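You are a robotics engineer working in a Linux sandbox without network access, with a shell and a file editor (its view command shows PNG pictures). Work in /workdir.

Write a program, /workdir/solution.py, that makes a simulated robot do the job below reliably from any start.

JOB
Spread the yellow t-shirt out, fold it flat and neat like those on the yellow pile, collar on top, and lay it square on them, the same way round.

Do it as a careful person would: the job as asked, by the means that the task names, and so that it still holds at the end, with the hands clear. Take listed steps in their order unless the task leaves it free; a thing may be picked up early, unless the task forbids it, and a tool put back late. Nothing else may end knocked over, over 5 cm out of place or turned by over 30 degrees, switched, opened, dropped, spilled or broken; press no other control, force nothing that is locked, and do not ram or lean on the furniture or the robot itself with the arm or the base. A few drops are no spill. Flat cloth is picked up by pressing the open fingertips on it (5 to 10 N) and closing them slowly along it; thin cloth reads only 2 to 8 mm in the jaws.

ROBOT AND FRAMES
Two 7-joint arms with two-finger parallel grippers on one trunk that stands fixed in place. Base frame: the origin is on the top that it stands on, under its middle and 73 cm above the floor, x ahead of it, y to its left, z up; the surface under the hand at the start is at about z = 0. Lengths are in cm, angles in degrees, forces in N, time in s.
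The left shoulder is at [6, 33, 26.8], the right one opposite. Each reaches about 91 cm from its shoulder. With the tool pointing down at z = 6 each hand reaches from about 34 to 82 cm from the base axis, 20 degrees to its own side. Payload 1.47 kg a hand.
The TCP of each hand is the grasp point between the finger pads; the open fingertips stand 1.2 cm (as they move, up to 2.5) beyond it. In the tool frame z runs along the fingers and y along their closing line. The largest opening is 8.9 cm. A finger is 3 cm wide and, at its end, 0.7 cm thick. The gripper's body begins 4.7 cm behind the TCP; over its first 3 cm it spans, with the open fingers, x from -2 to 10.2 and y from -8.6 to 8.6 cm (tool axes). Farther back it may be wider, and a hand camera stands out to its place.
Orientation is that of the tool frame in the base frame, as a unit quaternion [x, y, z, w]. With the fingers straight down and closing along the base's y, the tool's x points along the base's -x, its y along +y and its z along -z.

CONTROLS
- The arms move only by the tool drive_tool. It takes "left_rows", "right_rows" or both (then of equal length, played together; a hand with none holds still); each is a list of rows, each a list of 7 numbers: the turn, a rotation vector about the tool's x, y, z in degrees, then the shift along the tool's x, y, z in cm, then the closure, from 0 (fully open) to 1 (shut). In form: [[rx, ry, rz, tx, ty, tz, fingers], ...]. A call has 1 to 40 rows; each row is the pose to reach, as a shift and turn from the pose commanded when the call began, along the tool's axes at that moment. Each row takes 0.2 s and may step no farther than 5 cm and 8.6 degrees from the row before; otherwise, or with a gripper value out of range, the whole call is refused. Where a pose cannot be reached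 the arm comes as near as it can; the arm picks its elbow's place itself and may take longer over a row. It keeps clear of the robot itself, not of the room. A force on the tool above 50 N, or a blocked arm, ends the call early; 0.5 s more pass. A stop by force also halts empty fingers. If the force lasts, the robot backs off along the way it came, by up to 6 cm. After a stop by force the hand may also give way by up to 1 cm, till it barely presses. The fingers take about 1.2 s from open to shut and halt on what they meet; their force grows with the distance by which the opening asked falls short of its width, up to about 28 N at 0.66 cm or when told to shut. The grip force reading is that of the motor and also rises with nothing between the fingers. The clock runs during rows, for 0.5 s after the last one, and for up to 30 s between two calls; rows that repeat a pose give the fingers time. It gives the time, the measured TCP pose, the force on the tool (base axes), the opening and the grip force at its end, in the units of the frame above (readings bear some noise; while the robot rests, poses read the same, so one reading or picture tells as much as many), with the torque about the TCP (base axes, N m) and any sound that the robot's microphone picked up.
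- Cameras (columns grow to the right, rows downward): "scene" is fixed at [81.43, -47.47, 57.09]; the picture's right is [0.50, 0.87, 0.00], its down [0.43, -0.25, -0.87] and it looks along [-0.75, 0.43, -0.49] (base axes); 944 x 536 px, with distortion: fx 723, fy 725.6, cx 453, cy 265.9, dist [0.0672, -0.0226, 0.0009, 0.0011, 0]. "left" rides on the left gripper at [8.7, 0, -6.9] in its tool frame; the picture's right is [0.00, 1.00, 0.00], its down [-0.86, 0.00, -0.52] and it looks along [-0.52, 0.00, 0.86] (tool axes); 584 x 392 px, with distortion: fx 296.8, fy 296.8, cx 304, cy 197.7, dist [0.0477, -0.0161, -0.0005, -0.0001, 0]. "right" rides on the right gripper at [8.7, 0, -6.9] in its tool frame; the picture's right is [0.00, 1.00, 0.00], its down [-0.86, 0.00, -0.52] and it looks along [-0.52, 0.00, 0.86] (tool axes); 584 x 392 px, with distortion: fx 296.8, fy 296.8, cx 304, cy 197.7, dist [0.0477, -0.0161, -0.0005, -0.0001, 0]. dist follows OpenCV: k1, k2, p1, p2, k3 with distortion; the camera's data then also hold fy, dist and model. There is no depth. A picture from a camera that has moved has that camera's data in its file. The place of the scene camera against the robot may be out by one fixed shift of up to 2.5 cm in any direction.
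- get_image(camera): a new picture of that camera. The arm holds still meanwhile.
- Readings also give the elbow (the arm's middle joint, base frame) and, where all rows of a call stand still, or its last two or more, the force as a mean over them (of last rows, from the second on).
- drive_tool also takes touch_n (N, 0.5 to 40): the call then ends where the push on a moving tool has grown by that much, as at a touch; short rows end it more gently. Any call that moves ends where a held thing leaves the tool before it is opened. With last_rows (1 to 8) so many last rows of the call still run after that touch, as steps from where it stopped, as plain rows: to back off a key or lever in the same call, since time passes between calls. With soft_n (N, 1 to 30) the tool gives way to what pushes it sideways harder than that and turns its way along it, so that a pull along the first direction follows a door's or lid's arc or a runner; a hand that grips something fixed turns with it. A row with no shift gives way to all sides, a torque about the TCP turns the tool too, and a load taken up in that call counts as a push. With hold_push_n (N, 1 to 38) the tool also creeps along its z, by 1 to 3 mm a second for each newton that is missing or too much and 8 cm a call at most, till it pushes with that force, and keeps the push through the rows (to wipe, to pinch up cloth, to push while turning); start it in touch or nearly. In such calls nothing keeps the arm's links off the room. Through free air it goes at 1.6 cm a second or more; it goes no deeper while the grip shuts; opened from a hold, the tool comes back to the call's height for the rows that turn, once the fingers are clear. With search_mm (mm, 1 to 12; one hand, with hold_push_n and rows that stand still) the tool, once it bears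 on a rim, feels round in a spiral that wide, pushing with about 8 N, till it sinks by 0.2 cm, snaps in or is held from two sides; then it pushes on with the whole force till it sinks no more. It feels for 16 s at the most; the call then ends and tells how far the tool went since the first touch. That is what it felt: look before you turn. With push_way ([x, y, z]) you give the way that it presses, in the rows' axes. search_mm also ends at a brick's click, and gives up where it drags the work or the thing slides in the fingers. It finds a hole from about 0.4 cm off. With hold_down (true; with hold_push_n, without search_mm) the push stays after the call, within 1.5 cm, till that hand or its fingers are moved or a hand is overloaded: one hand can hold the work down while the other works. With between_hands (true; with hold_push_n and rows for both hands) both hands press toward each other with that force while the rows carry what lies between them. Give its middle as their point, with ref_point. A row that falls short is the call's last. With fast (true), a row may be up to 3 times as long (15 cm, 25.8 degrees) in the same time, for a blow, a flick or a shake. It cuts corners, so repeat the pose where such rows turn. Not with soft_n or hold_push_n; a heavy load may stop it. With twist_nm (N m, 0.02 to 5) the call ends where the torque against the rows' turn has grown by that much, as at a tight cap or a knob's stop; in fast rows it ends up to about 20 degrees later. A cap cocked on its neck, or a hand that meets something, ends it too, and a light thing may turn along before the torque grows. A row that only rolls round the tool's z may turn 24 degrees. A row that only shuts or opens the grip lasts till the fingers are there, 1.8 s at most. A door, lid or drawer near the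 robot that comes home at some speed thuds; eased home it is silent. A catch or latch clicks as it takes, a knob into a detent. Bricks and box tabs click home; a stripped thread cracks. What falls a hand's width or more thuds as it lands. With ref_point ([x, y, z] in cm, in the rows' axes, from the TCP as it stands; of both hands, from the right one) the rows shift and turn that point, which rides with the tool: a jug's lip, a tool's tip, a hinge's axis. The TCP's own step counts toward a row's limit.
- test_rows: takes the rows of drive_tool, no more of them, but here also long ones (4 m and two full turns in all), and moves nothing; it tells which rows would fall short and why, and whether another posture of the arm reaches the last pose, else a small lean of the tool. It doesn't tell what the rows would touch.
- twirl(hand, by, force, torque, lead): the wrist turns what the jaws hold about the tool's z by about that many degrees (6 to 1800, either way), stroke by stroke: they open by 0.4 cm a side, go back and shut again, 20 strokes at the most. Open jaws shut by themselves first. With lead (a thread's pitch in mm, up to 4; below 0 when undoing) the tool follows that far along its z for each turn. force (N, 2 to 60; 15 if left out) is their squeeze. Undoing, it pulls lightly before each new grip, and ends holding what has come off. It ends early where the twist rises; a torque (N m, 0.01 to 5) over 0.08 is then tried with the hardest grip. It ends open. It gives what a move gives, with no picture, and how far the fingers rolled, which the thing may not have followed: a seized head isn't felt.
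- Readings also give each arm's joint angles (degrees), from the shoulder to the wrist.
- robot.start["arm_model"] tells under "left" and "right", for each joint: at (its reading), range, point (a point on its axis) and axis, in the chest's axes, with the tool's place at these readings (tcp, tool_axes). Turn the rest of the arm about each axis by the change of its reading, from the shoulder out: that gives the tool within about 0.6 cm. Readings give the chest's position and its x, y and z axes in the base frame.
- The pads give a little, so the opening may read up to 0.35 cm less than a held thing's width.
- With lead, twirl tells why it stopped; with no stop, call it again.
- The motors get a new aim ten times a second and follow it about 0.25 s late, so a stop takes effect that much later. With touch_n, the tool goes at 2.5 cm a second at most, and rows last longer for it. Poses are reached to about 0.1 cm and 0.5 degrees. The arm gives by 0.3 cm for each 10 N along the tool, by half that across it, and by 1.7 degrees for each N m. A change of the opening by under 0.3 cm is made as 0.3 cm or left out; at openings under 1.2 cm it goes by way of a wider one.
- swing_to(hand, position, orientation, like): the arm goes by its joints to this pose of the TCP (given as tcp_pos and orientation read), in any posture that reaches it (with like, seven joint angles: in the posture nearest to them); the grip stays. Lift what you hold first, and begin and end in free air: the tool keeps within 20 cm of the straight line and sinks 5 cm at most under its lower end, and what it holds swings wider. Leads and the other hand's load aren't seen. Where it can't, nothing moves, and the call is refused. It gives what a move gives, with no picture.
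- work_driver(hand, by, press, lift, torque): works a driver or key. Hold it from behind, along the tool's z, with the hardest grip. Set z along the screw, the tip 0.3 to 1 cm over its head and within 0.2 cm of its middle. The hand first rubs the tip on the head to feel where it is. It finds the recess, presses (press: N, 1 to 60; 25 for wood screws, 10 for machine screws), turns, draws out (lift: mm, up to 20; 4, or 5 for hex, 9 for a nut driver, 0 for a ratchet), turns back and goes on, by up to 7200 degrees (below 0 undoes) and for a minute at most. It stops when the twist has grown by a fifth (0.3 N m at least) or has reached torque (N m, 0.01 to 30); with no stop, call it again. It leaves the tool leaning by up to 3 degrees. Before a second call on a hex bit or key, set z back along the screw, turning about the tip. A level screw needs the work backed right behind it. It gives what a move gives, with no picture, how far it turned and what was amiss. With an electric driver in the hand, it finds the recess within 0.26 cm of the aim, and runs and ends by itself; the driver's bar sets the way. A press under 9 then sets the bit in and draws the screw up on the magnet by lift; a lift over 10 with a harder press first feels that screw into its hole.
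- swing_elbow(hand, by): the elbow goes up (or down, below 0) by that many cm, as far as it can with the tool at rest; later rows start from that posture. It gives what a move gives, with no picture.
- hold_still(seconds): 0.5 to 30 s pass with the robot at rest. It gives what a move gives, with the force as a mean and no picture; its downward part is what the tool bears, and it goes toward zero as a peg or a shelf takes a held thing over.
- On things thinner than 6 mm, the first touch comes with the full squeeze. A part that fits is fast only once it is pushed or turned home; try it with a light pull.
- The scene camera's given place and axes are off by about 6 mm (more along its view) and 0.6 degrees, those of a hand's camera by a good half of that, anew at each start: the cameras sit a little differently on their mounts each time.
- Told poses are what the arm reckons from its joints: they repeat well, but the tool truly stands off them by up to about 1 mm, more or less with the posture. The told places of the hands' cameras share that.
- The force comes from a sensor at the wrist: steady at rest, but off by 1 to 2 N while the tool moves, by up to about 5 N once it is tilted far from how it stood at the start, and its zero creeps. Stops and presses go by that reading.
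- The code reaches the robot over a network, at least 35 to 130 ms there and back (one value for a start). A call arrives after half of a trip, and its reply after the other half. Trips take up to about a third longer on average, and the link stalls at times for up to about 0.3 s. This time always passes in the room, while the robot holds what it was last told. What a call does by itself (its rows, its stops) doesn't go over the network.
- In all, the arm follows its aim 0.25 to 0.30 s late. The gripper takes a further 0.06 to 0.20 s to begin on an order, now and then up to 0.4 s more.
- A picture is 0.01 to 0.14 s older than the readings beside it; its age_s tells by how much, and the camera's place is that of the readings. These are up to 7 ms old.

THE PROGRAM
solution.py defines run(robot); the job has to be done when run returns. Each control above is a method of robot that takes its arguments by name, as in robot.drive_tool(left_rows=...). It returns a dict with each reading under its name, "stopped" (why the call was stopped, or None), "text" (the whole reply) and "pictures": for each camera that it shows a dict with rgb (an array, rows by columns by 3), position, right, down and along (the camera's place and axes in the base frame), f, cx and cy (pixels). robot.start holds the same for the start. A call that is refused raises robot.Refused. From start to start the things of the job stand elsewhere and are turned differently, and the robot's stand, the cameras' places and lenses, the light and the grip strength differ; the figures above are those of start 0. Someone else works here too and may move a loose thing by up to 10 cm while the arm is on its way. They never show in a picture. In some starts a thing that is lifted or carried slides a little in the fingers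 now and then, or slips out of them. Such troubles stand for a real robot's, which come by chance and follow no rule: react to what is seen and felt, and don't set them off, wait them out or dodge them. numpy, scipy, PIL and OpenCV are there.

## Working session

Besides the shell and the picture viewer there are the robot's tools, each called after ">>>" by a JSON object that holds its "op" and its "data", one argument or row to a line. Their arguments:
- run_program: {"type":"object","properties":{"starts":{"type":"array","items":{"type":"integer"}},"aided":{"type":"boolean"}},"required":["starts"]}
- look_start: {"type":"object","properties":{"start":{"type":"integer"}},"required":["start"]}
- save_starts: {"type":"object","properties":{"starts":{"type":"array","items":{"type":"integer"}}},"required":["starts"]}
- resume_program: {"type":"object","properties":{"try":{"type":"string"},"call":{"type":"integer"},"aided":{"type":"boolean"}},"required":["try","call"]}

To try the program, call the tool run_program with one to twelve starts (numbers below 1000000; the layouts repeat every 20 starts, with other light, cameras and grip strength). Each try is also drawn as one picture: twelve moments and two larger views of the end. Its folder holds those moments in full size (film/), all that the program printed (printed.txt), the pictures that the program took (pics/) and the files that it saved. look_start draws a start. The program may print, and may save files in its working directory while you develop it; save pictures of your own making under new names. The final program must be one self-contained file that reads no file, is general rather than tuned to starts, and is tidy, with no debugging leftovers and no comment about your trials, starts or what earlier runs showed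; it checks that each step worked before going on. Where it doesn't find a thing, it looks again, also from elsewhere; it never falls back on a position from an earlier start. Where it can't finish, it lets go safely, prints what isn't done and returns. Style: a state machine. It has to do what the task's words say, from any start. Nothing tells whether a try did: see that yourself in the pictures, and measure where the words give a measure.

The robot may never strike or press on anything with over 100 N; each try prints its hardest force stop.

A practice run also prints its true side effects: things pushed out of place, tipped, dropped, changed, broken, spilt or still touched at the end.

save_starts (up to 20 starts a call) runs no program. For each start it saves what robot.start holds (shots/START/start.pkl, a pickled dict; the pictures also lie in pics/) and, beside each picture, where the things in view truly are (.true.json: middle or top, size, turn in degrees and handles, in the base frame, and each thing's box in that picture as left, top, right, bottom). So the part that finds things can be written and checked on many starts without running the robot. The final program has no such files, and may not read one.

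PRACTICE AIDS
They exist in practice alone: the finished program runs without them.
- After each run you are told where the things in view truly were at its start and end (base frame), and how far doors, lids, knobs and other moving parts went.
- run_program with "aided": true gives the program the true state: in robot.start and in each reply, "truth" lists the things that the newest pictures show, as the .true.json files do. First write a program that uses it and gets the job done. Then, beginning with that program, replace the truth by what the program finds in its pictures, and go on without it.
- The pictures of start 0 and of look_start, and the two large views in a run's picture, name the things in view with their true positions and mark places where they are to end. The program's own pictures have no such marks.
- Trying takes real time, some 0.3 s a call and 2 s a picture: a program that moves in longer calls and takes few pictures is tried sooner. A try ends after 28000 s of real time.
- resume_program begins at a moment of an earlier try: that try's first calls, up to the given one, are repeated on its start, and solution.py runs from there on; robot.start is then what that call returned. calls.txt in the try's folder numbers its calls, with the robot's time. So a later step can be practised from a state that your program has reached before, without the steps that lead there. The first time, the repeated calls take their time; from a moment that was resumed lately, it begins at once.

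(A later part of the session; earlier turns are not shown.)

```bash
cd /workdir; cat src/a_head.py src/b_see.py src/c_shape.py
```

```text
import cv2
import numpy as np
from scipy import ndimage, optimize
from scipy.spatial.transform import Rotation

HANDS = ("left", "right")
OTHER = {"left": "right", "right": "left"}
SIDE = {"left": 1.0, "right": -1.0}
FULL_WIDTH = 8.87


class Trouble(Exception):
    """A step did not work out; the state machine recovers from it."""


def unit(v):
    v = np.asarray(v, float)
    return v / max(np.linalg.norm(v), 1e-9)


def heading(v):
    return float(np.degrees(np.arctan2(v[1], v[0])))


def direction(degrees):
    return np.array([np.cos(np.radians(degrees)), np.sin(np.radians(degrees))])


def left_of(v):
    return np.array([-v[1], v[0]])


def near_angle(angle, reference, period=360.0):
    return reference + (angle - reference + period / 2) % period - period / 2


def tip_depth(width):
    """How far the fingertips stand beyond the TCP at an opening."""
    return float(np.sqrt(5.5 ** 2 - (width / 2 - 0.89) ** 2) - 3.0)


# ---------------------------------------------------------------- seeing

PX = 4.0
MAP_X, MAP_Y = (-4.0, 84.0), (-70.0, 60.0)
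GRID = np.stack(np.meshgrid(np.arange(MAP_X[1], MAP_X[0], -1 / PX),
                            np.arange(MAP_Y[1], MAP_Y[0], -1 / PX), indexing="ij"), -1)


def to_map(xy):
    xy = np.asarray(xy, float)
    return np.stack([(MAP_Y[1] - xy[..., 1]) * PX, (MAP_X[1] - xy[..., 0]) * PX], -1)


def from_map(uv):
    uv = np.asarray(uv, float)
    return np.stack([MAP_X[1] - uv[..., 1] / PX, MAP_Y[1] - uv[..., 0] / PX], -1)


def sample(field, xy):
    uv = to_map(xy)
    values = ndimage.map_coordinates(field, uv.reshape(-1, 2).T[::-1], order=1, mode="nearest")
    return values.reshape(uv.shape[:-1])


def disc(radius_px):
    size = 2 * int(round(radius_px)) + 1
    return cv2.getStructuringElement(cv2.MORPH_ELLIPSE, (size, size))


def grow(mask, cm):
    operation = cv2.dilate if cm > 0 else cv2.erode
    return operation(mask.astype(np.uint8), disc(abs(cm) * PX)) > 0


def paint(polygon):
    mask = np.zeros(GRID.shape[:2], np.uint8)
    cv2.fillPoly(mask, [np.round(to_map(polygon) * 16).astype(np.int32)], 1, shift=4)
    return mask > 0


def area(mask):
    return float(np.count_nonzero(mask)) / PX ** 2


def blobs(mask, least=0.0):
    """The connected parts of a mask with at least that area, largest first."""
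    labels, count = ndimage.label(mask)
    sizes = np.bincount(labels.ravel(), minlength=count + 1)[1:] / PX ** 2
    return [labels == i + 1 for i in np.argsort(-sizes) if sizes[i] >= least]


def outline(mask):
    contours, _ = cv2.findContours(mask.astype(np.uint8), cv2.RETR_EXTERNAL, cv2.CHAIN_APPROX_NONE)
    return from_map(max(contours, key=cv2.contourArea)[:, 0])


def depth_inside(mask):
    """Signed distance from the mask's edge in cm, positive inside."""
    inside = cv2.distanceTransform(mask.astype(np.uint8), cv2.DIST_L2, 5)
    outside = cv2.distanceTransform((~mask).astype(np.uint8), cv2.DIST_L2, 5)
    return np.where(mask, inside - 0.5, 0.5 - outside) / PX


class View:
    """A hand camera's picture, sorted into cloth, table and the rest."""

    def __init__(self, picture, finger_width=FULL_WIDTH):
        self.rgb = np.ascontiguousarray(picture["rgb"])
        self.place = np.array(picture["position"], float)
        self.axes = np.array([picture["right"], picture["down"], picture["along"]], float)
        self.focal = np.array([picture["f"], picture.get("fy", picture["f"])], float)
        self.centre = np.array([picture["cx"], picture["cy"]], float)
        self.lens = np.array(picture.get("dist", np.zeros(5)), float)
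        self.clear = ~self._fingers(finger_width)
        self._sort_colours()

    def _pixels(self, in_camera):
        flat = in_camera[..., :2] / np.maximum(in_camera[..., 2:], 1e-3)
        x, y = flat[..., 0], flat[..., 1]
        r2 = np.minimum(x * x + y * y, 2.5)
        k1, k2, p1, p2, k3 = self.lens
        gain = 1 + r2 * (k1 + r2 * (k2 + r2 * k3))
        bent = np.stack([x * gain + 2 * p1 * x * y + p2 * (r2 + 2 * x * x),
                         y * gain + 2 * p2 * x * y + p1 * (r2 + 2 * y * y)], -1)
        return bent * self.focal + self.centre

    def project(self, points):
        return self._pixels((np.asarray(points, float) - self.place) @ self.axes.T)

    def _fingers(self, width):
        mask = np.zeros(self.rgb.shape[:2], np.uint8)
        axes = np.array([[0, 1, 0], [-0.857, 0, -0.516], [-0.516, 0, 0.857]])
        tip = tip_depth(width)
        for side in (-1, 1):
            for reach, z_range in ((1.0, (tip, -2.0)), (1.8, (-2.0, -5.0)), (4.0, (-4.0, -6.0))):
                box = np.array([[x, side * (width / 2 + y), z] for x in (-1.6, 1.6)
                                for y in (-0.1, reach) for z in z_range])
                corners = self._pixels((box - [8.7, 0, -6.9]) @ axes.T)
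                cv2.fillConvexPoly(mask, cv2.convexHull(corners.astype(np.int32)), 1)
        return cv2.dilate(mask, disc(5)) > 0

    def _sort_colours(self):
        smooth = cv2.GaussianBlur(self.rgb, (0, 0), 0.8).astype(np.float32)
        r, g, b = smooth[..., 0], smooth[..., 1], smooth[..., 2]
        warm = (r - b) / (smooth.max(-1) + 12)
        green_share = (g - r) / np.maximum(b - r, 1)
        self.yellow = ((g - b > 0.64 * (r - b)) & (g < 1.12 * r + 4) & self.clear
                       & (warm > np.interp(g, [205, 240], [0.3, 0.06])))
        self.table = (warm < -0.035) & (green_share > 0.3) & (green_share < 1.5) & self.clear
        red = (r - g > 16) & (r - g > 0.52 * (r - b)) & (r - b > 30)
        violet = (b - g > 12) & (green_share < 0.25)
        self.rainbow = (red | violet) & self.clear
        self.glare = cv2.GaussianBlur((smooth.min(-1) > 215).astype(np.float32), (0, 0), 8)
        tint = np.clip(-400 * warm, 0, 255).astype(np.uint8)
        self.pale = (tint < 0.55 * cv2.medianBlur(tint, 81)) & self.clear
        white = (smooth.min(-1) > 236) & ~self.yellow & ~self.table & self.clear
        if white.any():
            blueness = np.clip(100 + 4 * (b - r), 0, 255).astype(np.uint8)
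            sure_table = cv2.morphologyEx(self.table.astype(np.uint8), cv2.MORPH_OPEN, disc(4)) > 0
            seeds = np.where(self.yellow, 1, np.where(sure_table, 2, 0)).astype(np.int32)
            seeds = cv2.watershed(np.dstack([blueness] * 3), seeds)
            self.yellow |= white & (seeds == 1)
            self.table |= white & (seeds == 2)

    def onto(self, image, z):
        """The image as a map of the level plane at height z."""
        uv = self.project(np.dstack([GRID, np.full(GRID.shape[:2], z)])).astype(np.float32)
        if image.dtype == bool:
            return cv2.remap(image.astype(np.uint8) * 255, uv[..., 0], uv[..., 1], cv2.INTER_LINEAR) > 127
        return cv2.remap(image, uv[..., 0], uv[..., 1], cv2.INTER_LINEAR)


class Map:
    """Several views of a level plane, each part from the view that shows it best."""

    def __init__(self, views, z):
        costs = [np.linalg.norm(GRID - view.place[:2], axis=-1) / (view.place[2] - z)
                 + 1.5 * view.onto(view.glare, z) + 99 * ~view.onto(view.clear, z) for view in views]
        best = np.argmin(costs, axis=0)
        self.seen, self.bare, self.pale, self.yellow, self.rainbow = (
            np.choose(best, [view.onto(getattr(view, name), z) for view in views])
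            for name in ("clear", "table", "pale", "yellow", "rainbow"))
        self.solid = grow(grow(self.seen & ~self.bare, -0.25), 0.25)

    def print_on(self, mask):
        """The places where the rainbow shows on a piece of cloth, or None."""
        rainbow = self.rainbow & grow(mask, -1.0)
        return GRID[rainbow] if area(rainbow) > 3.0 else None


# ---------------------------------------------------------------- shapes

class Frame:
    """A place and a heading on the table; a runs toward the collar, b to its left."""

    def __init__(self, origin, angle):
        self.origin = np.array(origin, float)
        self.angle = near_angle(float(angle), 0.0)
        self.axes = np.array([direction(angle), direction(angle + 90)])

    def at(self, ab):
        return self.origin + np.asarray(ab, float) @ self.axes

    def local(self, xy):
        return (np.asarray(xy, float) - self.origin) @ self.axes.T


def mirrored(half):
    half = np.array(half, float)
    return np.vstack([half, (half * [1, -1])[-2:0:-1]])


def rim_points(polygon, spacing=1.0):
    """Points along a counter-clockwise polygon, and their outward normals."""
    points, normals = [], []
    for a, b in zip(polygon, np.roll(polygon, -1, 0)):
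        count = max(1, int(round(np.linalg.norm(b - a) / spacing)))
        points += [a + (b - a) * (k + 0.5) / count for k in range(count)]
        normals += [-left_of(unit(b - a))] * count
    return np.array(points), np.array(normals)


def cover_points(polygon, spacing=3.0):
    """Points on the rim of a polygon and all over it."""
    polygon = np.array(polygon, np.float32)
    low, high = polygon.min(0), polygon.max(0)
    inner = [(a, b) for a in np.arange(low[0], high[0], 1.5 * spacing) for b in np.arange(low[1], high[1], 1.5 * spacing)
             if cv2.pointPolygonTest(polygon, (float(a), float(b)), False) > 0]
    return np.vstack([polygon, rim_points(polygon, spacing)[0], *inner])


HALF_LENGTH, HALF_WIDTH = 22.0, 16.15
COLLAR, SLEEVE, HEM = np.array([[HALF_LENGTH, 4.85], [10.5, 25.1], [-HALF_LENGTH, HALF_WIDTH]])
SHIRT = mirrored([[20.4, 0], [20.8, 2.6], COLLAR, [20.7, 6.3], [18.1, 13.4], [14.8, 19.5], SLEEVE,
                  [2.8, 19.5], [4.6, HALF_WIDTH], HEM, [-HALF_LENGTH, 0]])
FOLD_LINE = 8.8
STRIP = mirrored([[20.4, 0], [20.8, 2.6], COLLAR, [20.7, 6.3], [19.7, 9.2], [-HALF_LENGTH, 9.2], [-HALF_LENGTH, 0]])
PACKET = mirrored([[9.6, 0], [10, 2.6], [11.1, 4.85], [9.8, 6.3], [8.7, 9.1], [-10.4, 8.4], [-10.4, 0]])
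PILE_BOX = mirrored([[11.5, 0], [11.5, 9.5], [-11.3, 9.5], [-11.3, 0]])
PILE_TOP = 4.0
SHIRT_AREA = cv2.contourArea(SHIRT.astype(np.float32))


class Fit(Frame):
    """The pose in which a polygon's rim follows the most of a silhouette's edge."""

    def __init__(self, mask, polygon, angles=range(0, 360, 6)):
        self.mask, self.polygon = mask, polygon
        self.depth = depth_inside(mask)
        self.points, self.normals = rim_points(polygon)
        guesses = sorted((self._slide(angle) for angle in angles), reverse=True)[:10]
        super().__init__(*max((self._refine(*guess[1:]) for guess in guesses), key=self._score))
        follows = self._follows(self)
        self.share = float(follows.mean())
        self.side_share = {side: float(follows[side * self.points[:, 1] > 0].mean()) for side in (1, -1)}

    def _slide(self, angle):
        step, half = int(PX), 38
        axes = Frame((0, 0), angle).axes
        kernel = np.zeros((2 * half + 1, 2 * half + 1), np.float32)
        cv2.fillPoly(kernel, [np.round(half - (self.polygon @ axes)[:, ::-1]).astype(np.int32)], 0.04)
        for sign in (1, -1):
            cells = np.round(half - (self.points - 1.5 * sign * self.normals) @ axes).astype(int)
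            np.add.at(kernel, (cells[:, 0], cells[:, 1]), sign)
        coarse = np.clip(0.5 + self.depth[::step, ::step] / 2, 0, 1).astype(np.float32)
        score = cv2.filter2D(coarse, -1, kernel, borderType=cv2.BORDER_CONSTANT)
        row, column = np.unravel_index(np.argmax(score), score.shape)
        return float(score[row, column]), *GRID[row * step, column * step], angle

    def _refine(self, x, y, angle):
        p = np.array([x, y, angle], float)
        for scale in (1.5, 0.6):
            p = optimize.least_squares(lambda q: sample(self.depth, Frame(q[:2], q[2]).at(self.points)), p,
                                       loss="arctan", f_scale=scale, x_scale=[1, 1, 3], max_nfev=15).x
        return p[:2], p[2]

    def _follows(self, frame):
        inner = sample(self.depth, frame.at(self.points - 1.2 * self.normals))
        outer = sample(self.depth, frame.at(self.points + 1.2 * self.normals))
        return (inner > 0) & (outer < 0) & (inner - outer > 1.4)

    def _score(self, placing):
        frame = Frame(*placing)
        return self._follows(frame).sum() - 0.2 * area(self.mask & ~grow(paint(frame.at(self.polygon)), 1.0))

    def corner(self, ab, angle):
        """The point of the silhouette round a corner of the polygon that stands out farthest along a local heading."""
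        rim = outline(self.mask)
        apart = np.linalg.norm(rim - self.at(ab), axis=1)
        return rim[np.argmax(rim @ direction(self.angle + angle) - 0.15 * apart - 3 * np.maximum(apart - 8, 0))]

    def edge(self, inside, angle):
        """Where the silhouette ends on the way from a place along a heading; if the way misses it, its nearest point."""
        way = np.asarray(inside) + np.arange(0, 30, 0.1)[:, None] * direction(angle)
        on_cloth = np.nonzero(sample(self.depth, way) > 0)[0]
        if not len(on_cloth):
            return min(outline(self.mask), key=lambda xy: np.linalg.norm(xy - inside))
        return way[on_cloth[np.argmax(np.diff(on_cloth, append=999) > 10)]]

    def centre_between_sides(self, stations):
        """Lays the frame's axis midway between the side edges at these stations; returns the widths there."""
        sides = np.array([[self.edge(self.at([a, 0]), self.angle + turn) for turn in (90, -90)] for a in stations])
        slope, offset = np.polyfit(*self.local(sides.mean(1)).T, 1)
        Frame.__init__(self, self.at([0, offset]), self.angle + np.degrees(np.arctan(slope)))
        return np.linalg.norm(sides[:, 0] - sides[:, 1], axis=1)

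    def excess(self, margin):
        """The area of the silhouette that lies farther than a margin outside the polygon."""
        return area(self.mask & ~grow(paint(self.at(self.polygon)), margin))

    def lack(self, margin):
        """The area farther than a margin inside the polygon that the silhouette leaves bare."""
        return area(~self.mask & grow(paint(self.at(self.polygon)), -margin))


def tips_of(mask):
    """The pointed places on a silhouette's edge as (place, bluntness), the sharpest first; a straight edge has 0.5."""
    edge = outline(mask)
    kernel = disc(3 * PX).astype(np.float32)
    bluntness = sample(cv2.filter2D(mask.astype(np.float32), -1, kernel / kernel.sum()), edge)
    tips = []
    for k in np.argsort(bluntness):
        if bluntness[k] < 0.48 and all(np.linalg.norm(edge[k] - place) > 5.0 for place, _ in tips):
            tips.append((edge[k], float(bluntness[k])))
    return tips


def pointing(mask, tip):
    """The heading in which a tip of a silhouette points."""
    return heading(tip - GRID[mask & (np.linalg.norm(GRID - tip, axis=-1) < 4.5)].mean(0))
```

```bash
cd /workdir; cat src/d_move.py src/e_table.py
```

```text
# ---------------------------------------------------------------- moving

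def pose(xy, z, yaw, width, lean=(0.0, 0.0)):
    """TCP place, heading of the camera side, the way the fingers tip (degrees) and the opening."""
    return np.array([xy[0], xy[1], z, yaw, lean[0], lean[1], width], float)


def tip_pose(xy, z, yaw, width, lean=(0.0, 0.0)):
    """The pose that puts the middle between the fingertips at a place."""
    p = pose(xy, z, yaw, width, lean)
    p[:3] -= attitude(p).apply([0, 0, tip_depth(width)])
    return p


def changed(old, xy=None, z=None, width=None):
    new = np.array(old, float)
    for index, value in ((slice(0, 2), xy), (2, z), (6, width)):
        if value is not None:
            new[index] = value
    return new


def attitude(p):
    return (Rotation.from_rotvec([p[5], -p[4], 0.0], degrees=True)
            * Rotation.from_euler("xz", [180.0, p[3]], degrees=True))


class Chain:
    """An arm's joints: where they put its links, and the posture for a pose."""

    LINK_RADII = (6.5, 6.5, 6.0, 5.0, 5.0, 4.5)
    HAND_BALLS = np.array([[8, 0, -7, 4.5], [0, 5, -5.5, 3.5], [0, -5, -5.5, 3.5], [0, 0, 0, 3.0]])

    def __init__(self, model, chest):
        self.rest, self.axis, self.limits, self.tool = (np.array(model[key], float) for key in ("at", "axis", "range", "tool_axes"))
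        self.points = np.vstack([model["point"], model["tcp"]]) + chest
        self.points[4] -= self.axis[4] * (self.axis[4] @ (self.points[4] - self.points[3]))
        self.shoulder = self.points[1]
        self.sign = np.sign(self.axis[0, 2])

    def place(self, joints):
        """The points of the joints and the TCP, and the tool's axes as rows."""
        points, tool = self.points.copy(), self.tool
        spins = Rotation.from_rotvec(self.axis * (joints - self.rest)[:, None], degrees=True).as_matrix()
        for k in range(6, -1, -1):
            points[k + 1:] = points[k] + (points[k + 1:] - points[k]) @ spins[k].T
            tool = tool @ spins[k].T
        return points, tool

    def balls(self, joints):
        """Balls, as rows of x, y, z and radius, that cover the arm."""
        points, tool = self.place(joints)
        ends = [*points[1:7], points[7] - 5 * tool[2]]
        links = [np.c_[np.linspace(a, b, 7), np.full(7, r)] for a, b, r in zip(ends, ends[1:], self.LINK_RADII)]
        return np.vstack([*links, np.c_[points[7] + self.HAND_BALLS[:, :3] @ tool, self.HAND_BALLS[:, 3]]])

    def posture(self, goal):
        """Joint angles that reach a pose with the elbow up and a little outward."""
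        wanted = attitude(goal).as_matrix().T

        def error(joints):
            points, tool = self.place(joints)
            return np.r_[points[7] - goal[:3], 15 * (tool - wanted).ravel(), (joints[2] - 12) / 30]

        azimuth = heading(goal[:2] - self.shoulder[:2])
        low, high = self.limits.T + [[4], [-4]]
        guess = np.clip([self.sign * azimuth, 0, 12, 110, 0, 70, self.sign * (azimuth - goal[3])], low, high)
        return optimize.least_squares(error, guess, bounds=(low, high), x_scale=30, max_nfev=25).x


class Arms:
    """Both arms, moved through poses in the base frame."""

    def __init__(self, robot):
        self.robot = robot
        self.state = robot.start
        self.chain = {h: Chain(robot.start["arm_model"][h], robot.start["chest position"]) for h in HANDS}
        self.shoulder = {h: self.chain[h].shoulder[:2] for h in HANDS}
        self.asked_width = {h: FULL_WIDTH if self.width(h) > 1.5 else 0.0 for h in HANDS}

    def joints(self, hand):
        return np.array(self.state[hand + "_joint angles"], float)

    def width(self, hand):
        return self.state[hand + "_grip_width"]

    def force(self, hand):
        return np.array(self.state[hand + "_ft_force"], float)

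    def azimuth(self, hand, xy):
        return heading(np.asarray(xy)[:2] - self.shoulder[hand])

    def radius(self, hand, xy):
        return float(np.linalg.norm(np.asarray(xy)[:2] - self.shoulder[hand]))

    def now(self, hand):
        place = self.state[hand + "_tcp_pos"]
        axes = Rotation.from_quat(self.state[hand + "_orientation"])
        along = axes.apply([0, 0, 1])
        lean = unit(along[:2]) * np.degrees(np.arccos(np.clip(-along[2], -1, 1)))
        upright = Rotation.from_rotvec([-lean[1], lean[0], 0.0], degrees=True) * axes
        twist = -self.chain[hand].sign * self.joints(hand)[6]
        yaw = near_angle(heading(upright.apply([1, 0, 0])), self.azimuth(hand, place) + twist)
        return pose(place, place[2], yaw, self.asked_width[hand], lean)

    def wrist_span(self, hand, p):
        """How far a pose puts the wrist from the shoulder."""
        along = attitude(p).apply([0, 0, 1])
        offset = p[:3] - 24.7 * along - self.chain[hand].shoulder
        return float(np.hypot(np.linalg.norm(np.cross(offset, along)) - 7.6, offset @ along))

    def reach(self, hand, xy, z, yaw, width=0.0, lean=(0.0, 0.0)):
        """Puts the fingertips at a place, with them tipped outward or inward as far as the arm asks for."""
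        outward = direction(self.azimuth(hand, xy)) * (1 if self.radius(hand, xy) > 40 else -1)
        for extra in range(0, 80, 2):
            p = tip_pose(xy, z, yaw, width, lean + extra * outward)
            if 15.0 < self.wrist_span(hand, p) < 62.5:
                break
        return p

    def overlook(self, hand, xy, height, yaw=0.0):
        """The pose that puts the hand's camera that high over a place, looking straight down."""
        ahead = direction(yaw)
        return pose(np.asarray(xy) - 3.9 * ahead, height - 10.4, yaw, FULL_WIDTH, 31.0 * ahead)

    def gap(self, postures):
        """The room between the two arms at these joint angles."""
        a, b = (self.chain[h].balls(postures[h]) for h in HANDS)
        return float((np.linalg.norm(a[:, None, :3] - b[:, :3], axis=-1) - a[:, 3:] - b[:, 3]).min())

    def gap_at(self, poses):
        return self.gap({h: self.chain[h].posture(p) for h, p in poses.items()})

    def order(self, goals):
        """Groups of hands to move one after the other, so that the arms keep best clear of each other."""
        ways = {h: [self.joints(h)] + [self.chain[h].posture(p) if h in goals else self.joints(h)
                                       for p in np.linspace(self.now(h), goals.get(h, self.now(h)), 5)[1:]] for h in HANDS}
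        gaps = np.array([[self.gap({"left": a, "right": b}) for b in ways["right"]] for a in ways["left"]])
        plans = [(min(gaps.diagonal()) + 3, [HANDS]), (min(*gaps[:, 0], *gaps[-1]), [["left"], ["right"]]),
                 (min(*gaps[0], *gaps[:, -1]), [["right"], ["left"]])]
        return max(plans, key=lambda plan: min(plan[0], 12))[1]

    def ease(self, hand):
        """Brings an arm into its easiest posture for the pose that it has."""
        now = self.now(hand)
        posture = self.chain[hand].posture(now)
        if (np.abs(posture - self.joints(hand))[[2, 4]].max() > 20
                and self.gap({hand: posture, OTHER[hand]: self.joints(OTHER[hand])}) > 3):
            try:
                self.state = self.robot.swing_to(hand=hand, position=now[:3].tolist(),
                                                 orientation=attitude(now).as_quat().tolist(), like=posture.tolist())
            except self.robot.Refused:
                pass

    def move(self, paths, step=4.8, turn=8.2, **options):
        """Drives the hands together through their lists of poses; a number in a list is a pause in rows."""
        paths = {h: path if isinstance(path, list) else [path] for h, path in paths.items()}
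        at = {h: self.now(h) for h in paths}
        rows = {h: [] for h in paths}
        for index in range(max(map(len, paths.values()))):
            count, goal = 1, {}
            for h, path in paths.items():
                entry = path[index] if index < len(path) else 1
                goal[h] = at[h] if np.isscalar(entry) else entry
                change = goal[h] - at[h]
                count = max(count, entry if np.isscalar(entry) else 1,
                            int(np.ceil(np.linalg.norm(change[:3]) / step)),
                            int(np.ceil(self._turn_between(at[h], goal[h]) / turn)))
            for h in paths:
                rows[h] += [at[h] + (goal[h] - at[h]) * (k + 1) / count for k in range(count)]
            at = goal
        return self.play(rows, **options)

    @staticmethod
    def _turn_between(a, b):
        steps = [attitude(a + (b - a) * u) for u in np.linspace(0, 1, 7)]
        return 6 * max(np.degrees((p.inv() * q).magnitude()) for p, q in zip(steps, steps[1:]))

    def play(self, rows, **options):
        total = len(next(iter(rows.values())))
        for first in range(0, total, 40):
            call = {}
            for h, poses in rows.items():
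                start = self.now(h)
                back = attitude(start).inv()
                call[h + "_rows"] = [[*(back * attitude(p)).as_rotvec(degrees=True).tolist(),
                                      *back.apply(p[:3] - start[:3]).tolist(),
                                      float(np.clip(1 - p[6] / FULL_WIDTH, 0, 1))]
                                     for p in poses[first:first + 40]]
            self.state = self.robot.drive_tool(**call, **options)
            for h, poses in rows.items():
                self.asked_width[h] = poses[first:first + 40][-1][6]
            if self.state["stopped"]:
                return False
        return all(np.linalg.norm(self.now(h)[:3] - poses[-1][:3]) < 2.5 for h, poses in rows.items())

    def view(self, hand):
        return View(self.robot.get_image(camera=hand)["pictures"][hand], self.width(hand))


# ---------------------------------------------------------------- the table

class Table:
    """What lies on the table, as seen from above by the hands' cameras."""

    def __init__(self, robot_feet):
        self.feet = np.any([np.linalg.norm(GRID - foot, axis=-1) < 7.5 for foot in robot_feet], axis=0)
        self.things = np.zeros(GRID.shape[:2], bool)
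        self.top = self.pile = self.shirt = self.map = None
        self.failed_looks = 0

    def see(self, views):
        """Finds the pile, the loose t-shirt and the other things anew."""
        self.failed_looks += 1
        self.map = Map(views, 0.5)
        if self.top is None:
            self._find_top(Map(views, 0.0).bare)
        solid = self.map.solid & grow(self.top, -0.5) & ~self.feet
        self._find_pile(solid, Map(views, PILE_TOP))
        parts = blobs(ndimage.binary_fill_holes(solid) & ~grow(self.things, 0.5), 2.0)
        shirt = max(parts, key=lambda part: area(part & self.map.yellow), default=None)
        self.shirt = shirt if shirt is not None and area(shirt & self.map.yellow) > 60 else None
        if self.shirt is not None:
            self.failed_looks = 0
            self.things = grow(grow(solid & (self.things | ~grow(shirt, 1.5)) & ~shirt, -0.5), 0.5)
            for part in blobs(grow(grow(self.map.pale & self.top, -1.25), 1.25), 10.0):
                if area(part) < 60 and not (part & grow(shirt, 1.0)).any():
                    self.things |= part
        on_pile = paint(self.pile.at(PILE_BOX))
        self.room_to_pile = -depth_inside(on_pile)
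        self.room_to_things = -depth_inside(self.things & ~grow(on_pile, 4.5))
        self.room_to_feet = -depth_inside(self.feet)

    def _find_top(self, bare):
        parts = blobs(grow(bare, -0.75), 1000.0)
        if not parts:
            raise Trouble("the table is not in view")
        self.top = paint(cv2.convexHull(outline(grow(parts[0], 0.75)).astype(np.float32))[:, 0])
        self.room_to_edge = depth_inside(self.top)
        self.far_edge = float(GRID[..., 0][self.top & (np.abs(GRID[..., 1]) < 5)].max())

    def _find_pile(self, solid, raised):
        """Takes the pile's pose wherever it stands free; while cloth touches it, the last pose holds."""
        parts = [part for part in blobs(solid, 250.0)
                 if area(part) < 600 and area(part & self.map.yellow) > 0.4 * area(part)
                 and (self.pile is None or np.linalg.norm(GRID[part].mean(0) - self.pile.origin) < 13)]
        fits = [(self.fit_packet(raised, part), part) for part in parts]
        fits = [(fit, part) for fit, part in fits if fit and fit.share > 0.55]
        if fits:
            self.pile, part = max(fits, key=lambda pair: pair[0].share)
            self.things |= part
        elif self.pile is None:
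            raise Trouble("the yellow pile is not in view")

    def room(self, xy, pile_margin=0.0, edge_margin=0.0):
        """The distance of places from whatever is in the way."""
        return np.min([sample(self.room_to_things, xy), sample(self.room_to_feet, xy) + 2.0,
                       sample(self.room_to_pile, xy) - pile_margin, sample(self.room_to_edge, xy) - edge_margin], axis=0)

    def can_pinch(self, xy):
        return ((sample(self.room_to_edge, xy) > 2.5) & (sample(self.room_to_pile, xy) > 4.5)
                & (sample(self.room_to_things, xy) > 2.5))

    def fingers_fit(self, xy, closing):
        """Whether open fingers that close along a heading stand clear of the pile and the other things."""
        footprint = Frame(xy, closing).at([[a, b] for a in (-4.2, 0, 4.2) for b in (-1.8, 1.8)])
        return sample(self.room_to_pile, footprint).min() > 1.2 and sample(self.room_to_things, footprint).min() > -0.5

    def best_place(self, worth, angles):
        """The frame on the table that is worth most; worth(at, angle) rates all places at once."""
        places = GRID[::4, ::4][self.top[::4, ::4]]
        best = []
        for angle in angles:
            axes = Frame((0, 0), angle).axes
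            values = worth(lambda ab: places[:, None] + np.atleast_2d(ab) @ axes, angle)
            best.append((values.max(), *places[np.argmax(values)], angle))
        _, x, y, angle = max(best)
        return Frame((x, y), angle)

    def cloth_near(self, seen, place, without=False):
        """The silhouette of the yellow cloth that lies nearest to a place."""
        cloth = grow(grow(seen.solid & grow(self.top, -1.2) & ~(self.feet | without), 0.75), -0.75)
        parts = [part for part in blobs(grow(grow(ndimage.binary_fill_holes(cloth), -0.5), 0.5), 60.0)
                 if area(part & seen.yellow) > 0.4 * area(part)]
        return min(parts, key=lambda part: np.linalg.norm(GRID[part] - place, axis=1).min(), default=None)

    def fit_packet(self, seen, region):
        """The pose of the folded shirt that lies in a region with its print up; the print lies toward the fold."""
        mask = self.cloth_near(seen, GRID[region].mean(0), ~grow(region, 3.0))
        rainbow = None if mask is None else seen.print_on(mask)
        if rainbow is None:
            return None
        return Fit(mask, PACKET, heading(GRID[mask].mean(0) - rainbow.mean(0)) + np.arange(-40, 41, 4))
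```

```bash
cd /workdir; cat src/f_cloth.py
```

```text
# ---------------------------------------------------------------- handling cloth

QUICK = dict(step=11.0, turn=21.0, fast=True)
HOVER = 15.0
TIP_WIDTH = 4.0
GAP = 0.4


class Hands(Arms):
    """The arms' ways with cloth."""

    def go(self, paths, **options):
        if not self.move(paths, **options):
            raise Trouble("a move was cut short: " + str(self.state["stopped"] or "out of reach"))

    def follow(self, stations, **options):
        """Takes both hands through a list of stations: poses for both, or pauses in rows."""
        self.go({h: [s if np.isscalar(s) else s[h] for s in stations] for h in HANDS}, **options)

    def travel(self, goals):
        """Lifts the empty hands and takes them to poses in free air, each arm in its easiest posture."""
        low = {h: self.raised(h) for h in goals if self.now(h)[2] < HOVER - 4}
        if low:
            self.move(low)
        groups = [{h: goals[h] for h in group if h in goals} for group in self.order(goals)]
        if not all([self.move(group, **QUICK) for group in groups if group]):
            for hand in goals:
                self.ease(hand)
                self.move({hand: goals[hand]})
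            self.go(goals)
        for hand in goals:
            self.ease(hand)

    def survey_pose(self, hand, shift=(0, 0)):
        return self.overlook(hand, np.add((35, 24) if hand == "left" else (31, -8), shift), 66 - shift[0])

    def waiting_pose(self, hand):
        return self.reach(hand, (36, 52 * SIDE[hand]), 36, 20 * SIDE[hand], FULL_WIDTH)

    def raised(self, hand, z=HOVER):
        now = self.now(hand)
        return changed(now, z=max(z, now[2]))

    def pair(self, frame, a, half_span, z, lean=0.0, width=0.0):
        """The hands back to back on either side of a frame's axis, the fingers tipped against it."""
        return {h: self.reach(h, frame.at([a, half_span * SIDE[h]]), z, frame.angle + 90 * SIDE[h], width,
                              -lean * frame.axes[0]) for h in HANDS}

    def sideways(self, hand):
        """The yaw along the base's y that is nearest to the hand's own."""
        return 90.0 if self.now(hand)[3] > 0 else -90.0

    def camera_side(self, hand, stations):
        """The half turns to add to the headings at these (place, heading) stations, to spare the wrist."""
        def strain(offset):
            twists = [angle + offset - self.azimuth(hand, xy) for xy, angle in stations]
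            return max(10 * (abs(t) - 140) for t in twists + [140]) + np.mean(np.abs(np.subtract(twists, 55 * SIDE[hand])))
        return min((-360, -180, 0, 180, 360), key=strain)

    def holds(self, hand):
        return self.asked_width[hand] == 0 and self.width(hand) > 0.08

    def check_hold(self, hands=HANDS):
        for hand in hands:
            if not self.holds(hand):
                raise Trouble(f"the {hand} hand holds no cloth")

    def press(self, down, force=7.5):
        """Sets the fingertips down at these poses, with about that force."""
        self.go({h: changed(p, z=p[2] + 3.5) for h, p in down.items()})
        rest = {h: self.force(h)[2] for h in down}
        self.go({h: [changed(p, z=p[2] + 1.2), p, 1] for h, p in down.items()})
        for _ in range(3):
            error = {h: self.force(h)[2] - rest[h] - force for h in down}
            if max(map(abs, error.values())) < 4.0:
                break
            self.go({h: [changed(self.now(h), z=self.now(h)[2] + np.clip(e / 25, -0.35, 0.6)), 1]
                     for h, e in error.items()})

    def shut(self, sweeps):
        """Shuts the hands while each moves by its sweep."""
        now = {h: self.now(h) for h in sweeps}
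        shares = (0.25, 0.5, 0.7, 1.0) if np.any(list(sweeps.values())) else ()
        if shares:
            self.go({h: [changed(p, xy=p[:2] + u * sweeps[h], width=max(p[6] * (1 - u), 1.3)) for u in shares]
                     for h, p in now.items()})
        self.go({h: changed(self.now(h), width=0.0) for h in sweeps})

    def _pinch(self, down, inward, sweep=0.0, least=0.08):
        """Pinches at these poses; a hand that catches too little tries again farther in. Returns how far."""
        self.travel({h: self.reach(h, p[:2], HOVER - 2, p[3], p[6], p[4:6]) for h, p in down.items()})
        deeper = {h: 0.0 for h in down}
        for attempt in range(3):
            empty = [h for h in down if attempt == 0 or self.width(h) < least]
            if not empty:
                break
            if attempt:
                self.go({h: changed(self.now(h), width=down[h][6]) for h in empty})
                self.go({h: [changed(self.now(h), z=down[h][2] + 4), changed(down[h], z=down[h][2] + 4)] for h in empty})
                deeper.update({h: 0.8 * attempt for h in empty})
            self.press({h: changed(down[h], xy=down[h][:2] + deeper[h] * inward[h]) for h in empty})
            self.shut({h: sweep * inward[h] for h in empty})
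        self.check_hold(down)
        return deeper

    def pinch_pose(self, hand, xy, z, yaw, width, lean=(0.0, 0.0)):
        """Both fingertips on the table; at the end of the arm's reach the hand tips about its closing line."""
        away = direction(yaw) * np.sign(direction(yaw) @ (xy - self.shoulder[hand]))
        for extra in range(0, 15, 2):
            p = tip_pose(xy, z + 1.5 * np.sin(np.radians(extra)), yaw, width, lean + extra * away)
            if self.wrist_span(hand, p) < 63.5:
                break
        return p

    def pinch_tips(self, tips):
        """Pinches across a tip of the cloth, given for each hand as (place, outward heading, yaw)."""
        self._pinch({h: self.pinch_pose(h, xy, 0.05, yaw, TIP_WIDTH) for h, (xy, _, yaw) in tips.items()},
                    {h: -direction(out) for h, (_, out, _) in tips.items()})

    def pinch_edges(self, edges, layers, width, **options):
        """Gathers an edge of the cloth, given for each hand as (place, outward heading, yaw), between the pads.

        The outer finger stands on the table and the inner one on the cloth. Returns the length gathered.
        """
        tilt = 1.5 + 1.2 * layers
        z = (width / 2 + 0.7) * np.sin(np.radians(tilt)) - 0.1 - 0.03 * layers
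        down = {h: self.pinch_pose(h, xy + (GAP - width / 2) * direction(out), z, yaw, width, -tilt * direction(out))
                for h, (xy, out, yaw) in edges.items()}
        deeper = self._pinch(down, {h: -direction(out) for h, (_, out, _) in edges.items()}, **options)
        return {h: width - GAP + deeper[h] for h in edges}

    def pinch_top(self, hand, xy, z):
        """Pinches whatever cloth lies uppermost at a place, no lower than a height."""
        above = self.reach(hand, xy, z + 10, self.azimuth(hand, xy) + 55 * SIDE[hand], 6.0)
        self.travel({hand: above})
        self.move({hand: changed(above, z=above[2] - 10)}, step=0.5, touch_n=6.0)
        self.shut({hand: np.zeros(2)})
        self.check_hold([hand])

    def tip(self, hand):
        now = self.now(hand)
        return now[:3] + attitude(now).apply([0, 0, tip_depth(now[6])])

    def span(self):
        return float(np.linalg.norm(self.tip("left") - self.tip("right")))

    def stretch(self, most):
        """Draws the hands apart till the cloth is taut, and returns the span that leaves it just slack."""
        if most - self.span() < 1.0:
            return most
        left, right = self.now("left"), self.now("right")
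        shift = unit(left[:2] - right[:2]) * (most - self.span()) / 2
        free = self.move({"left": changed(left, xy=left[:2] + shift), "right": changed(right, xy=right[:2] - shift)},
                         step=0.4, touch_n=3.5)
        self.check_hold()
        return self.span() - (0.0 if free else 0.8)

    def let_go(self, hands):
        opened = {h: changed(self.now(h), width=TIP_WIDTH) for h in hands}
        self.go(opened)
        self.go({h: changed(p, z=max(p[2] + 6, HOVER)) for h, p in opened.items()})

    def brush_off(self, way, z, length=4.5):
        """Opens both hands and brushes the edge that they held outward along a heading, at a height."""
        tips, yaws = {h: self.tip(h) for h in HANDS}, {h: self.now(h)[3] for h in HANDS}
        self.go({h: changed(self.now(h), z=self.now(h)[2] + 0.3, width=3.0) for h in HANDS})
        self.follow([{h: self.reach(h, tips[h][:2] + along * direction(way), height, yaws[h], 3.0) for h in HANDS}
                     for along, height in ((0.5, z + 0.2), (length, z), (length + 0.7, z + 2.5))], step=2.0)
        self.go({h: self.reach(h, tips[h][:2] + length * direction(way), max(HOVER - 2, z + 8), yaws[h], 3.0) for h in HANDS})

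    def fold(self, edges, targets, way, layers, width, height, lean):
        """Takes an edge of the cloth over, along a heading, so that it comes to lie at the targets."""
        along = direction(way)
        yaws = {h: near_angle(way + 90, 90 * SIDE[h], 180) for h in HANDS}
        if np.linalg.norm(edges["left"] - edges["right"]) > 26:
            yaws = {h: yaw + self.camera_side(h, [(edges[h], yaw), (targets[h], yaw)]) for h, yaw in yaws.items()}
        bite = self.pinch_edges({h: (edges[h], way + 180, yaws[h]) for h in HANDS}, layers, width)
        starts = {h: self.tip(h)[:2] for h in HANDS}
        shifts = {h: targets[h] - bite[h] * along - starts[h] for h in HANDS}
        self.follow([{h: self.reach(h, starts[h] + shifts[h] * (1 - np.cos(np.pi * u)) / 2,
                                    0.36 * np.linalg.norm(shifts[h]) * np.sin(np.pi * u) + (height + 0.6) * u,
                                    yaws[h], 0.0, -along * lean * max(0, 2 * u - 1)) for h in HANDS}
                     for u in np.linspace(0, 1, 11)[1:]] + [1], step=3.2)
        self.check_hold()
        self.brush_off(way, height)

    def drag(self, paths, z, step):
        """Slides cloth with the shut fingertips, along each hand's list of (place, yaw)."""
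        self.travel({h: self.reach(h, path[0][0], HOVER - 2, path[0][1]) for h, path in paths.items()})
        poses = {h: [self.reach(h, xy, z, yaw) for xy, yaw in path] for h, path in paths.items()}
        self.go({h: [changed(p[0], z=p[0][2] + 1.0), p[0]] for h, p in poses.items()})
        self.move({h: [2, *p[1:], 1] for h, p in poses.items()}, step=step, hold_push_n=3.0)
        self.go({h: self.raised(h) for h in paths})

    def pat(self, hand, spots, z, yaw):
        """Presses lightly, spot by spot, on folded cloth that rests at a height; leaves out spots beyond reach."""
        for xy in spots:
            above = self.reach(hand, xy, z + 6.5, yaw, 2.5)
            if self.move({hand: [self.raised(hand, above[2]), above, changed(above, z=above[2] - 3.5)]}):
                self.move({hand: changed(above, z=above[2] - 5.7)}, step=1.2, touch_n=5.0)
        self.go({hand: self.raised(hand, z + 14)})
```

```bash
cd /workdir; sed -n 1,280p src/g_job.py
```

```text
# ---------------------------------------------------------------- the job

TIME_LIMIT = 1400.0
TIME_TO_START_OVER = 600.0
NEAREST, FARTHEST = 21.5, 71.0
TIP_INSET = 2.2
EDGE_WIDTH = 3.4
EDGE_BITE = EDGE_WIDTH - GAP
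HEM_GRIP = HEM + [1.9, 0.0]
SLEEVE_GRIP = SLEEVE - [0.5, 0.4]
EDGE_LENGTH = 32.5
SLEEVE_RISE = 5.0
HALF_SPAN = 7.0
BRUSH_HEIGHT = 2.2
PAT_SPOTS = np.array([[8.3, -5.5], [0, -6.3], [-8.5, -6], [-8.5, 0], [-8.5, 6], [0, 6.3], [8.3, 5.5]])


class Job:
    """The state machine: each state is a method that returns the next one."""

    def __init__(self, robot):
        self.robot = robot
        self.hands = Hands(robot)
        self.table = Table([*self.hands.shoulder.values(), (0, 0)])
        self.shape = self.holder = self.held_edge = None
        self.last_grips, self.progress = [], []
        self.openness, self.face_up = 0.0, False
        self.trails = self.tip_lays = self.drags = self.setbacks = 0
        self.resume = self.inspect_spread
        self.undone = "the t-shirt is not spread out"

    def run(self):
        state = self.inspect_spread
        while state is not None and self.setbacks < 12 and self.time_left() > 0:
            try:
                state = state()
            except (Trouble, self.robot.Refused) as trouble:
                print("Setback:", trouble)
                self.setbacks += 1
                state = self.recover
        if state is not None:
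            self.give_up()
        print("Done: the folded t-shirt lies on the pile." if self.undone is None else "Not done: " + self.undone + ".")

    def time_left(self):
        return TIME_LIMIT - self.hands.state["clock"]

    def survey(self):
        """Pictures of the table from above; after a look that showed too little, from another place."""
        shift = [(0, 0), (6, 4), (4, -5)][self.table.failed_looks % 3]
        self.hands.travel({h: self.hands.survey_pose(h, shift) for h in HANDS})
        return [self.hands.view(h) for h in HANDS]

    def look(self):
        views = self.survey()
        self.table.see(views)
        return views

    def within_reach(self, hand, xy):
        radius = np.linalg.norm(xy - self.hands.shoulder[hand], axis=-1)
        return (radius > NEAREST) & (radius < FARTHEST)

    def just_held(self, xy):
        return any(np.linalg.norm(xy - grip) < 7 for grip in self.last_grips)

    # ------------------------------------------------------------ spreading

    def inspect_spread(self):
        self.undone = "the t-shirt is not spread out"
        self.look()
        table = self.table
        if table.shirt is None:
            return self.inspect_spread if table.failed_looks % 3 else self.clear_pile
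        self.openness = area(table.shirt) / SHIRT_AREA
        if self.openness < 0.38:
            return self.draw_out
        self.progress.append(self.openness)
        self.shape = Fit(table.shirt, SHIRT)
        self.face_up = table.map.print_on(table.shirt) is not None
        if not self.face_up and self.lies_flat() and self.lies_foldable():
            return self.fold_sides
        return self.draw_out if self.stalled() else self.take_edge

    def stalled(self):
        """Whether laying the t-shirt out again and again opens it no further."""
        earlier, recent = self.progress[:-3], self.progress[-3:]
        return len(earlier) >= 9 or max(recent) < min(0.9, max(earlier, default=0.0) + 0.03)

    def draw_out(self):
        """Takes the t-shirt by its sharpest tip, leaving out those that were just held."""
        hands, table = self.hands, self.table
        self.trails = 0
        for hand in HANDS:
            for tip, _ in tips_of(table.shirt):
                if self.within_reach(hand, tip) and table.can_pinch(tip) and not self.just_held(tip):
                    self.last_grips = [tip]
                    hands.travel({OTHER[hand]: hands.waiting_pose(OTHER[hand])})
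                    self.pinch_tip(hand, table.shirt, tip)
                    return self.trail_out
        return self.take_middle

    def take_middle(self):
        """Takes the t-shirt where it is thickest, when none of its tips can be had."""
        hands, shirt = self.hands, self.table.shirt
        place = GRID[shirt][np.argmax(depth_inside(shirt)[shirt])]
        self.holder = min(HANDS, key=lambda h: abs(hands.radius(h, place) - 45))
        hands.travel({OTHER[self.holder]: hands.waiting_pose(OTHER[self.holder])})
        hands.pinch_top(self.holder, place, -0.3)
        return self.trail_out

    def clear_pile(self):
        """Takes up a t-shirt that lies amiss on the pile."""
        hands, pile = self.hands, self.table.pile
        self.trails = 0
        self.holder = "left" if self.within_reach("left", pile.origin) else "right"
        hands.travel({OTHER[self.holder]: hands.waiting_pose(OTHER[self.holder])})
        hands.pinch_top(self.holder, pile.origin, PILE_TOP)
        return self.trail_out

    def pinch_tip(self, hand, mask, tip):
        out = near_angle(pointing(mask, tip), 90 * SIDE[hand])
        spot = tip - TIP_INSET * direction(out)
        yaw = out + self.hands.camera_side(hand, [(spot, out), ((30, 20 * SIDE[hand]), 90 * SIDE[hand])])
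        self.hands.pinch_tips({hand: (spot, out, yaw)})
        self.holder = hand

    def trail_out(self):
        """Trails the cloth over the table and takes its tail with the other hand, till two far corners are held."""
        hands, hand = self.hands, self.holder
        self.undone = "the t-shirt is not spread out"
        self.tip_lays, self.progress, self.resume = 0, [], self.inspect_spread
        end = self.trail(hand)
        mask, tail = self.find_tail(OTHER[hand], end)
        self.trails += 1
        long = np.linalg.norm(tail - end) > (37 if self.trails < 2 else 27)
        if not long:
            hands.let_go([hand])
            hands.travel({hand: hands.waiting_pose(hand)})
            if self.trails > 3:
                raise Trouble("the t-shirt does not trail out")
        self.pinch_tip(OTHER[hand], mask, tail)
        return self.lay_diagonal if long else self.trail_out

    def trail(self, hand):
        """Lifts the cloth clear of the table and lays it down behind the hand, toward that hand's side."""
        hands, table, side = self.hands, self.table, SIDE[hand]
        x = table.far_edge - 13
        ys = side * np.arange(0, 38)
        free = np.cumprod(sample(table.room_to_things, np.c_[np.full(len(ys), x), ys]) > 9)
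        end = np.array([x, ys[np.argmax(free * np.abs(ys))]])
        start = (min(x - 3, 50), np.clip(end[1] - 52 * side, -17, 17))
        yaw = hands.sideways(hand)
        high = hands.raised(hand, 36 if sample(table.room_to_pile, hands.tip(hand)[:2]) < 2 else HOVER)
        hands.go({hand: [high, hands.reach(hand, start, 54, yaw - 60 * side), 2, hands.reach(hand, end, 8, yaw - 10 * side)]})
        hands.check_hold([hand])
        return end

    def find_tail(self, hand, end):
        hands, table, side = self.hands, self.table, SIDE[hand]
        hands.travel({hand: hands.overlook(hand, end + [-17, 44 * side], 48)})
        seen = Map([hands.view(hand)], 0.5)
        mask = table.cloth_near(seen, end + [-4, 25 * side], table.room_to_pile < 1.5)
        if mask is None or not (mask & seen.yellow).any():
            raise Trouble("the trailed t-shirt is not in view")
        rim = outline(mask & grow(seen.yellow, 1.0))
        worth = np.linalg.norm(rim - end, axis=1) * self.within_reach(hand, rim) * table.can_pinch(rim)
        if not worth.any():
            raise Trouble("the tail of the t-shirt is out of reach")
        return mask, rim[np.argmax(worth)]

    def lay_diagonal(self):
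        """Stretches the two held corners apart and lays what hangs between them down, with its free corners in front."""
        hands, table = self.hands, self.table
        yaws = {h: hands.sideways(h) for h in HANDS}

        def line(frame, span, z):
            return {h: hands.reach(h, frame.at([0, SIDE[h] * span / 2]), z, yaws[h] + frame.angle) for h in HANDS}

        middle = (hands.now("left")[1] + hands.now("right")[1]) / 2
        hands.follow([{h: hands.raised(h, 10) for h in HANDS},
                      line(Frame((table.far_edge - 36, np.clip(middle, -8, 4)), 0), hands.span() - 2, 42), 1])
        span = hands.stretch(54)
        box = cover_points(mirrored([[7, 0], [7, span / 2 + 3], [-12, span / 2 + 1], [-29, 10], [-29, 0]]))
        goal = table.best_place(lambda at, angle: np.minimum(table.room(at(box), -3, 0).min(1), 3) - 0.02 * abs(angle)
                                + 0.02 * at([0, 0])[:, 0, 0] - 0.03 * np.abs(at([0, 0])[:, 0, 1] + 5), range(-10, 11, 5))
        start = Frame((max(goal.origin[0] - 40, 25), np.clip(goal.origin[1], -6, 3)), 0)
        hands.follow([line(start, span, 33), 1, line(goal, span, 3.2)])
        hands.check_hold()
        self.last_grips = [hands.tip(h)[:2] for h in HANDS]
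        hands.let_go(HANDS)
        return self.inspect_spread

    def take_tips(self):
        """Takes two tips that lie as far apart as the corners of a side; tips that were just held are second choice."""
        hands, table = self.hands, self.table
        place = self.work_place()
        goals = self.side_goals(Frame(place.origin + [1, 2], place.angle))
        tips = [(xy, bluntness + 0.3 * self.just_held(xy))
                for xy, bluntness in tips_of(table.shirt) if bluntness < 0.41 and table.can_pinch(xy)]
        pairs = [(abs(np.linalg.norm(a - b) - EDGE_LENGTH) + 12 * (cost_a + cost_b) + abs(a[0] - b[0]) / 10, a, b)
                 for a, cost_a in tips for b, cost_b in tips
                 if abs(np.linalg.norm(a - b) - EDGE_LENGTH) < 7 and a[1] > b[1] - 5]
        for _, left, right in sorted(pairs, key=lambda pair: pair[0]) if self.tip_lays < 2 else []:
            line = heading(goals["left"] - goals["right"])
            turn = line - near_angle(heading(left - right), 90)
            finals = {"left": line, "right": line - 180}
            outs = {h: near_angle(pointing(table.shirt, xy), finals[h] - turn) for h, xy in zip(HANDS, (left, right))}
            spots = {h: xy - TIP_INSET * direction(outs[h]) for h, xy in zip(HANDS, (left, right))}
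            offsets = self.wrists(spots, outs, goals, finals)
            if offsets:
                self.tip_lays += 1
                hands.pinch_tips({h: (spots[h], outs[h], outs[h] + offsets[h]) for h in HANDS})
                self.held_edge = goals, {h: finals[h] + offsets[h] for h in HANDS}, 30.5
                return self.lay_out
        return self.draw_out

    def wrists(self, spots, yaws, goals, final_yaws):
        """The half turns to add to each hand's yaw to take two spots to their goals; None if they cannot be taken."""
        hands = self.hands
        if not all(self.within_reach(h, spots[h]) for h in HANDS):
            return None
        offsets = {h: hands.camera_side(h, [(spots[h], yaws[h]), (goals[h], final_yaws[h])]) for h in HANDS}
        gap = hands.gap_at({h: tip_pose(spots[h], 0, yaws[h] + offsets[h], TIP_WIDTH) for h in HANDS})
        return offsets if gap > 1.0 else None

    def work_place(self):
        """Where the t-shirt is folded: collar to the left, in free room, with all four corners within reach."""
        table, rim, shoulder = self.table, cover_points(SHIRT), self.hands.shoulder

        def worth(at, angle):
            near_hem = np.linalg.norm(at(HEM_GRIP - [0, 1.3])[:, 0] - shoulder["right"], axis=-1)
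            far_sleeve = np.linalg.norm(at((SLEEVE_GRIP - [0, 1.3]) * [1, -1])[:, 0] - shoulder["left"], axis=-1)
            margins = [table.room(at(rim), -1.5, 0.5).min(1), near_hem - NEAREST, FARTHEST - 1 - far_sleeve,
                       at(SLEEVE)[:, 0, 0] - 9]
            return np.minimum(np.min(margins, axis=0), 4.0) - 0.03 * abs(angle - 95) - 0.02 * at([0, 0])[:, 0, 0]
        return table.best_place(worth, range(83, 116, 4))

    @staticmethod
    def side_goals(place):
        return {"left": place.at(SLEEVE_GRIP - [0, EDGE_BITE]), "right": place.at(HEM_GRIP - [0, EDGE_BITE])}

    def side_grips(self, side):
        """The places on the edge, at the sleeve and at the hem, where a side of the spread t-shirt is taken."""
        shape, flip = self.shape, np.array([1, side])
        sleeve = shape.local(shape.corner(SLEEVE * flip, 82 * side)) + [-0.5, -5 * side]
        hem = shape.local(shape.corner(HEM * flip, 135 * side)) + [1.9, -5 * side]
        grips = {}
        for hand, inside in (("left", sleeve), ("right", hem)):
            edge = shape.edge(shape.at(inside), shape.angle + 90 * side)
            overhang = np.clip(1.2 - sample(self.table.room_to_edge, edge), 0.0, 1.0)
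            grips[hand] = edge - 2.0 * overhang * side * shape.axes[1]
        return grips

    def hem_grips(self):
        shape = self.shape
        edges = [shape.edge(shape.at(shape.local(shape.corner(HEM * [1, side], 135 * side)) + [5, -1.9 * side]),
                            shape.angle + 180) for side in (1, -1)]
        return [dict(zip(HANDS, edges)), dict(zip(HANDS, edges[::-1]))]

    def can_take(self, grips, out):
        spots = {h: xy - 1.3 * direction(out) for h, xy in grips.items()}
        return (abs(near_angle(heading(grips["left"] - grips["right"]) - 90, 0)) < 112
                and all(self.within_reach(h, xy) and self.table.fingers_fit(xy, out) for h, xy in spots.items()))

    def lies_foldable(self):
        return (abs(self.shape.angle - 95) < 30
                and all(self.can_take(self.side_grips(side), self.shape.angle + 90 * side) for side in (1, -1)))

    def misses(self, side):
        """How far a side's sleeve tip and hem corner lie from where a flat t-shirt has them."""
        shape, flip = self.shape, np.array([1, side])
        return np.array([np.linalg.norm(shape.corner(ab * flip, out * side) - shape.at(ab * flip))
                         for ab, out in ((SLEEVE, 82), (HEM, 135))])

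    def lies_flat(self):
        """Whether sleeves, hem corners and collar lie open; a curl that outlasts many lays is put up with."""
        shape = self.shape
        slack = max(1.0, np.count_nonzero(np.greater(self.progress[:-1], 0.88)) / 4)
        return self.openness > 0.92 and all(np.all(self.misses(side) < slack * np.array([5.0, 2.2]))
                                            and sample(shape.depth, shape.at(COLLAR * [1, side])) > -2.5 for side in (1, -1))
```

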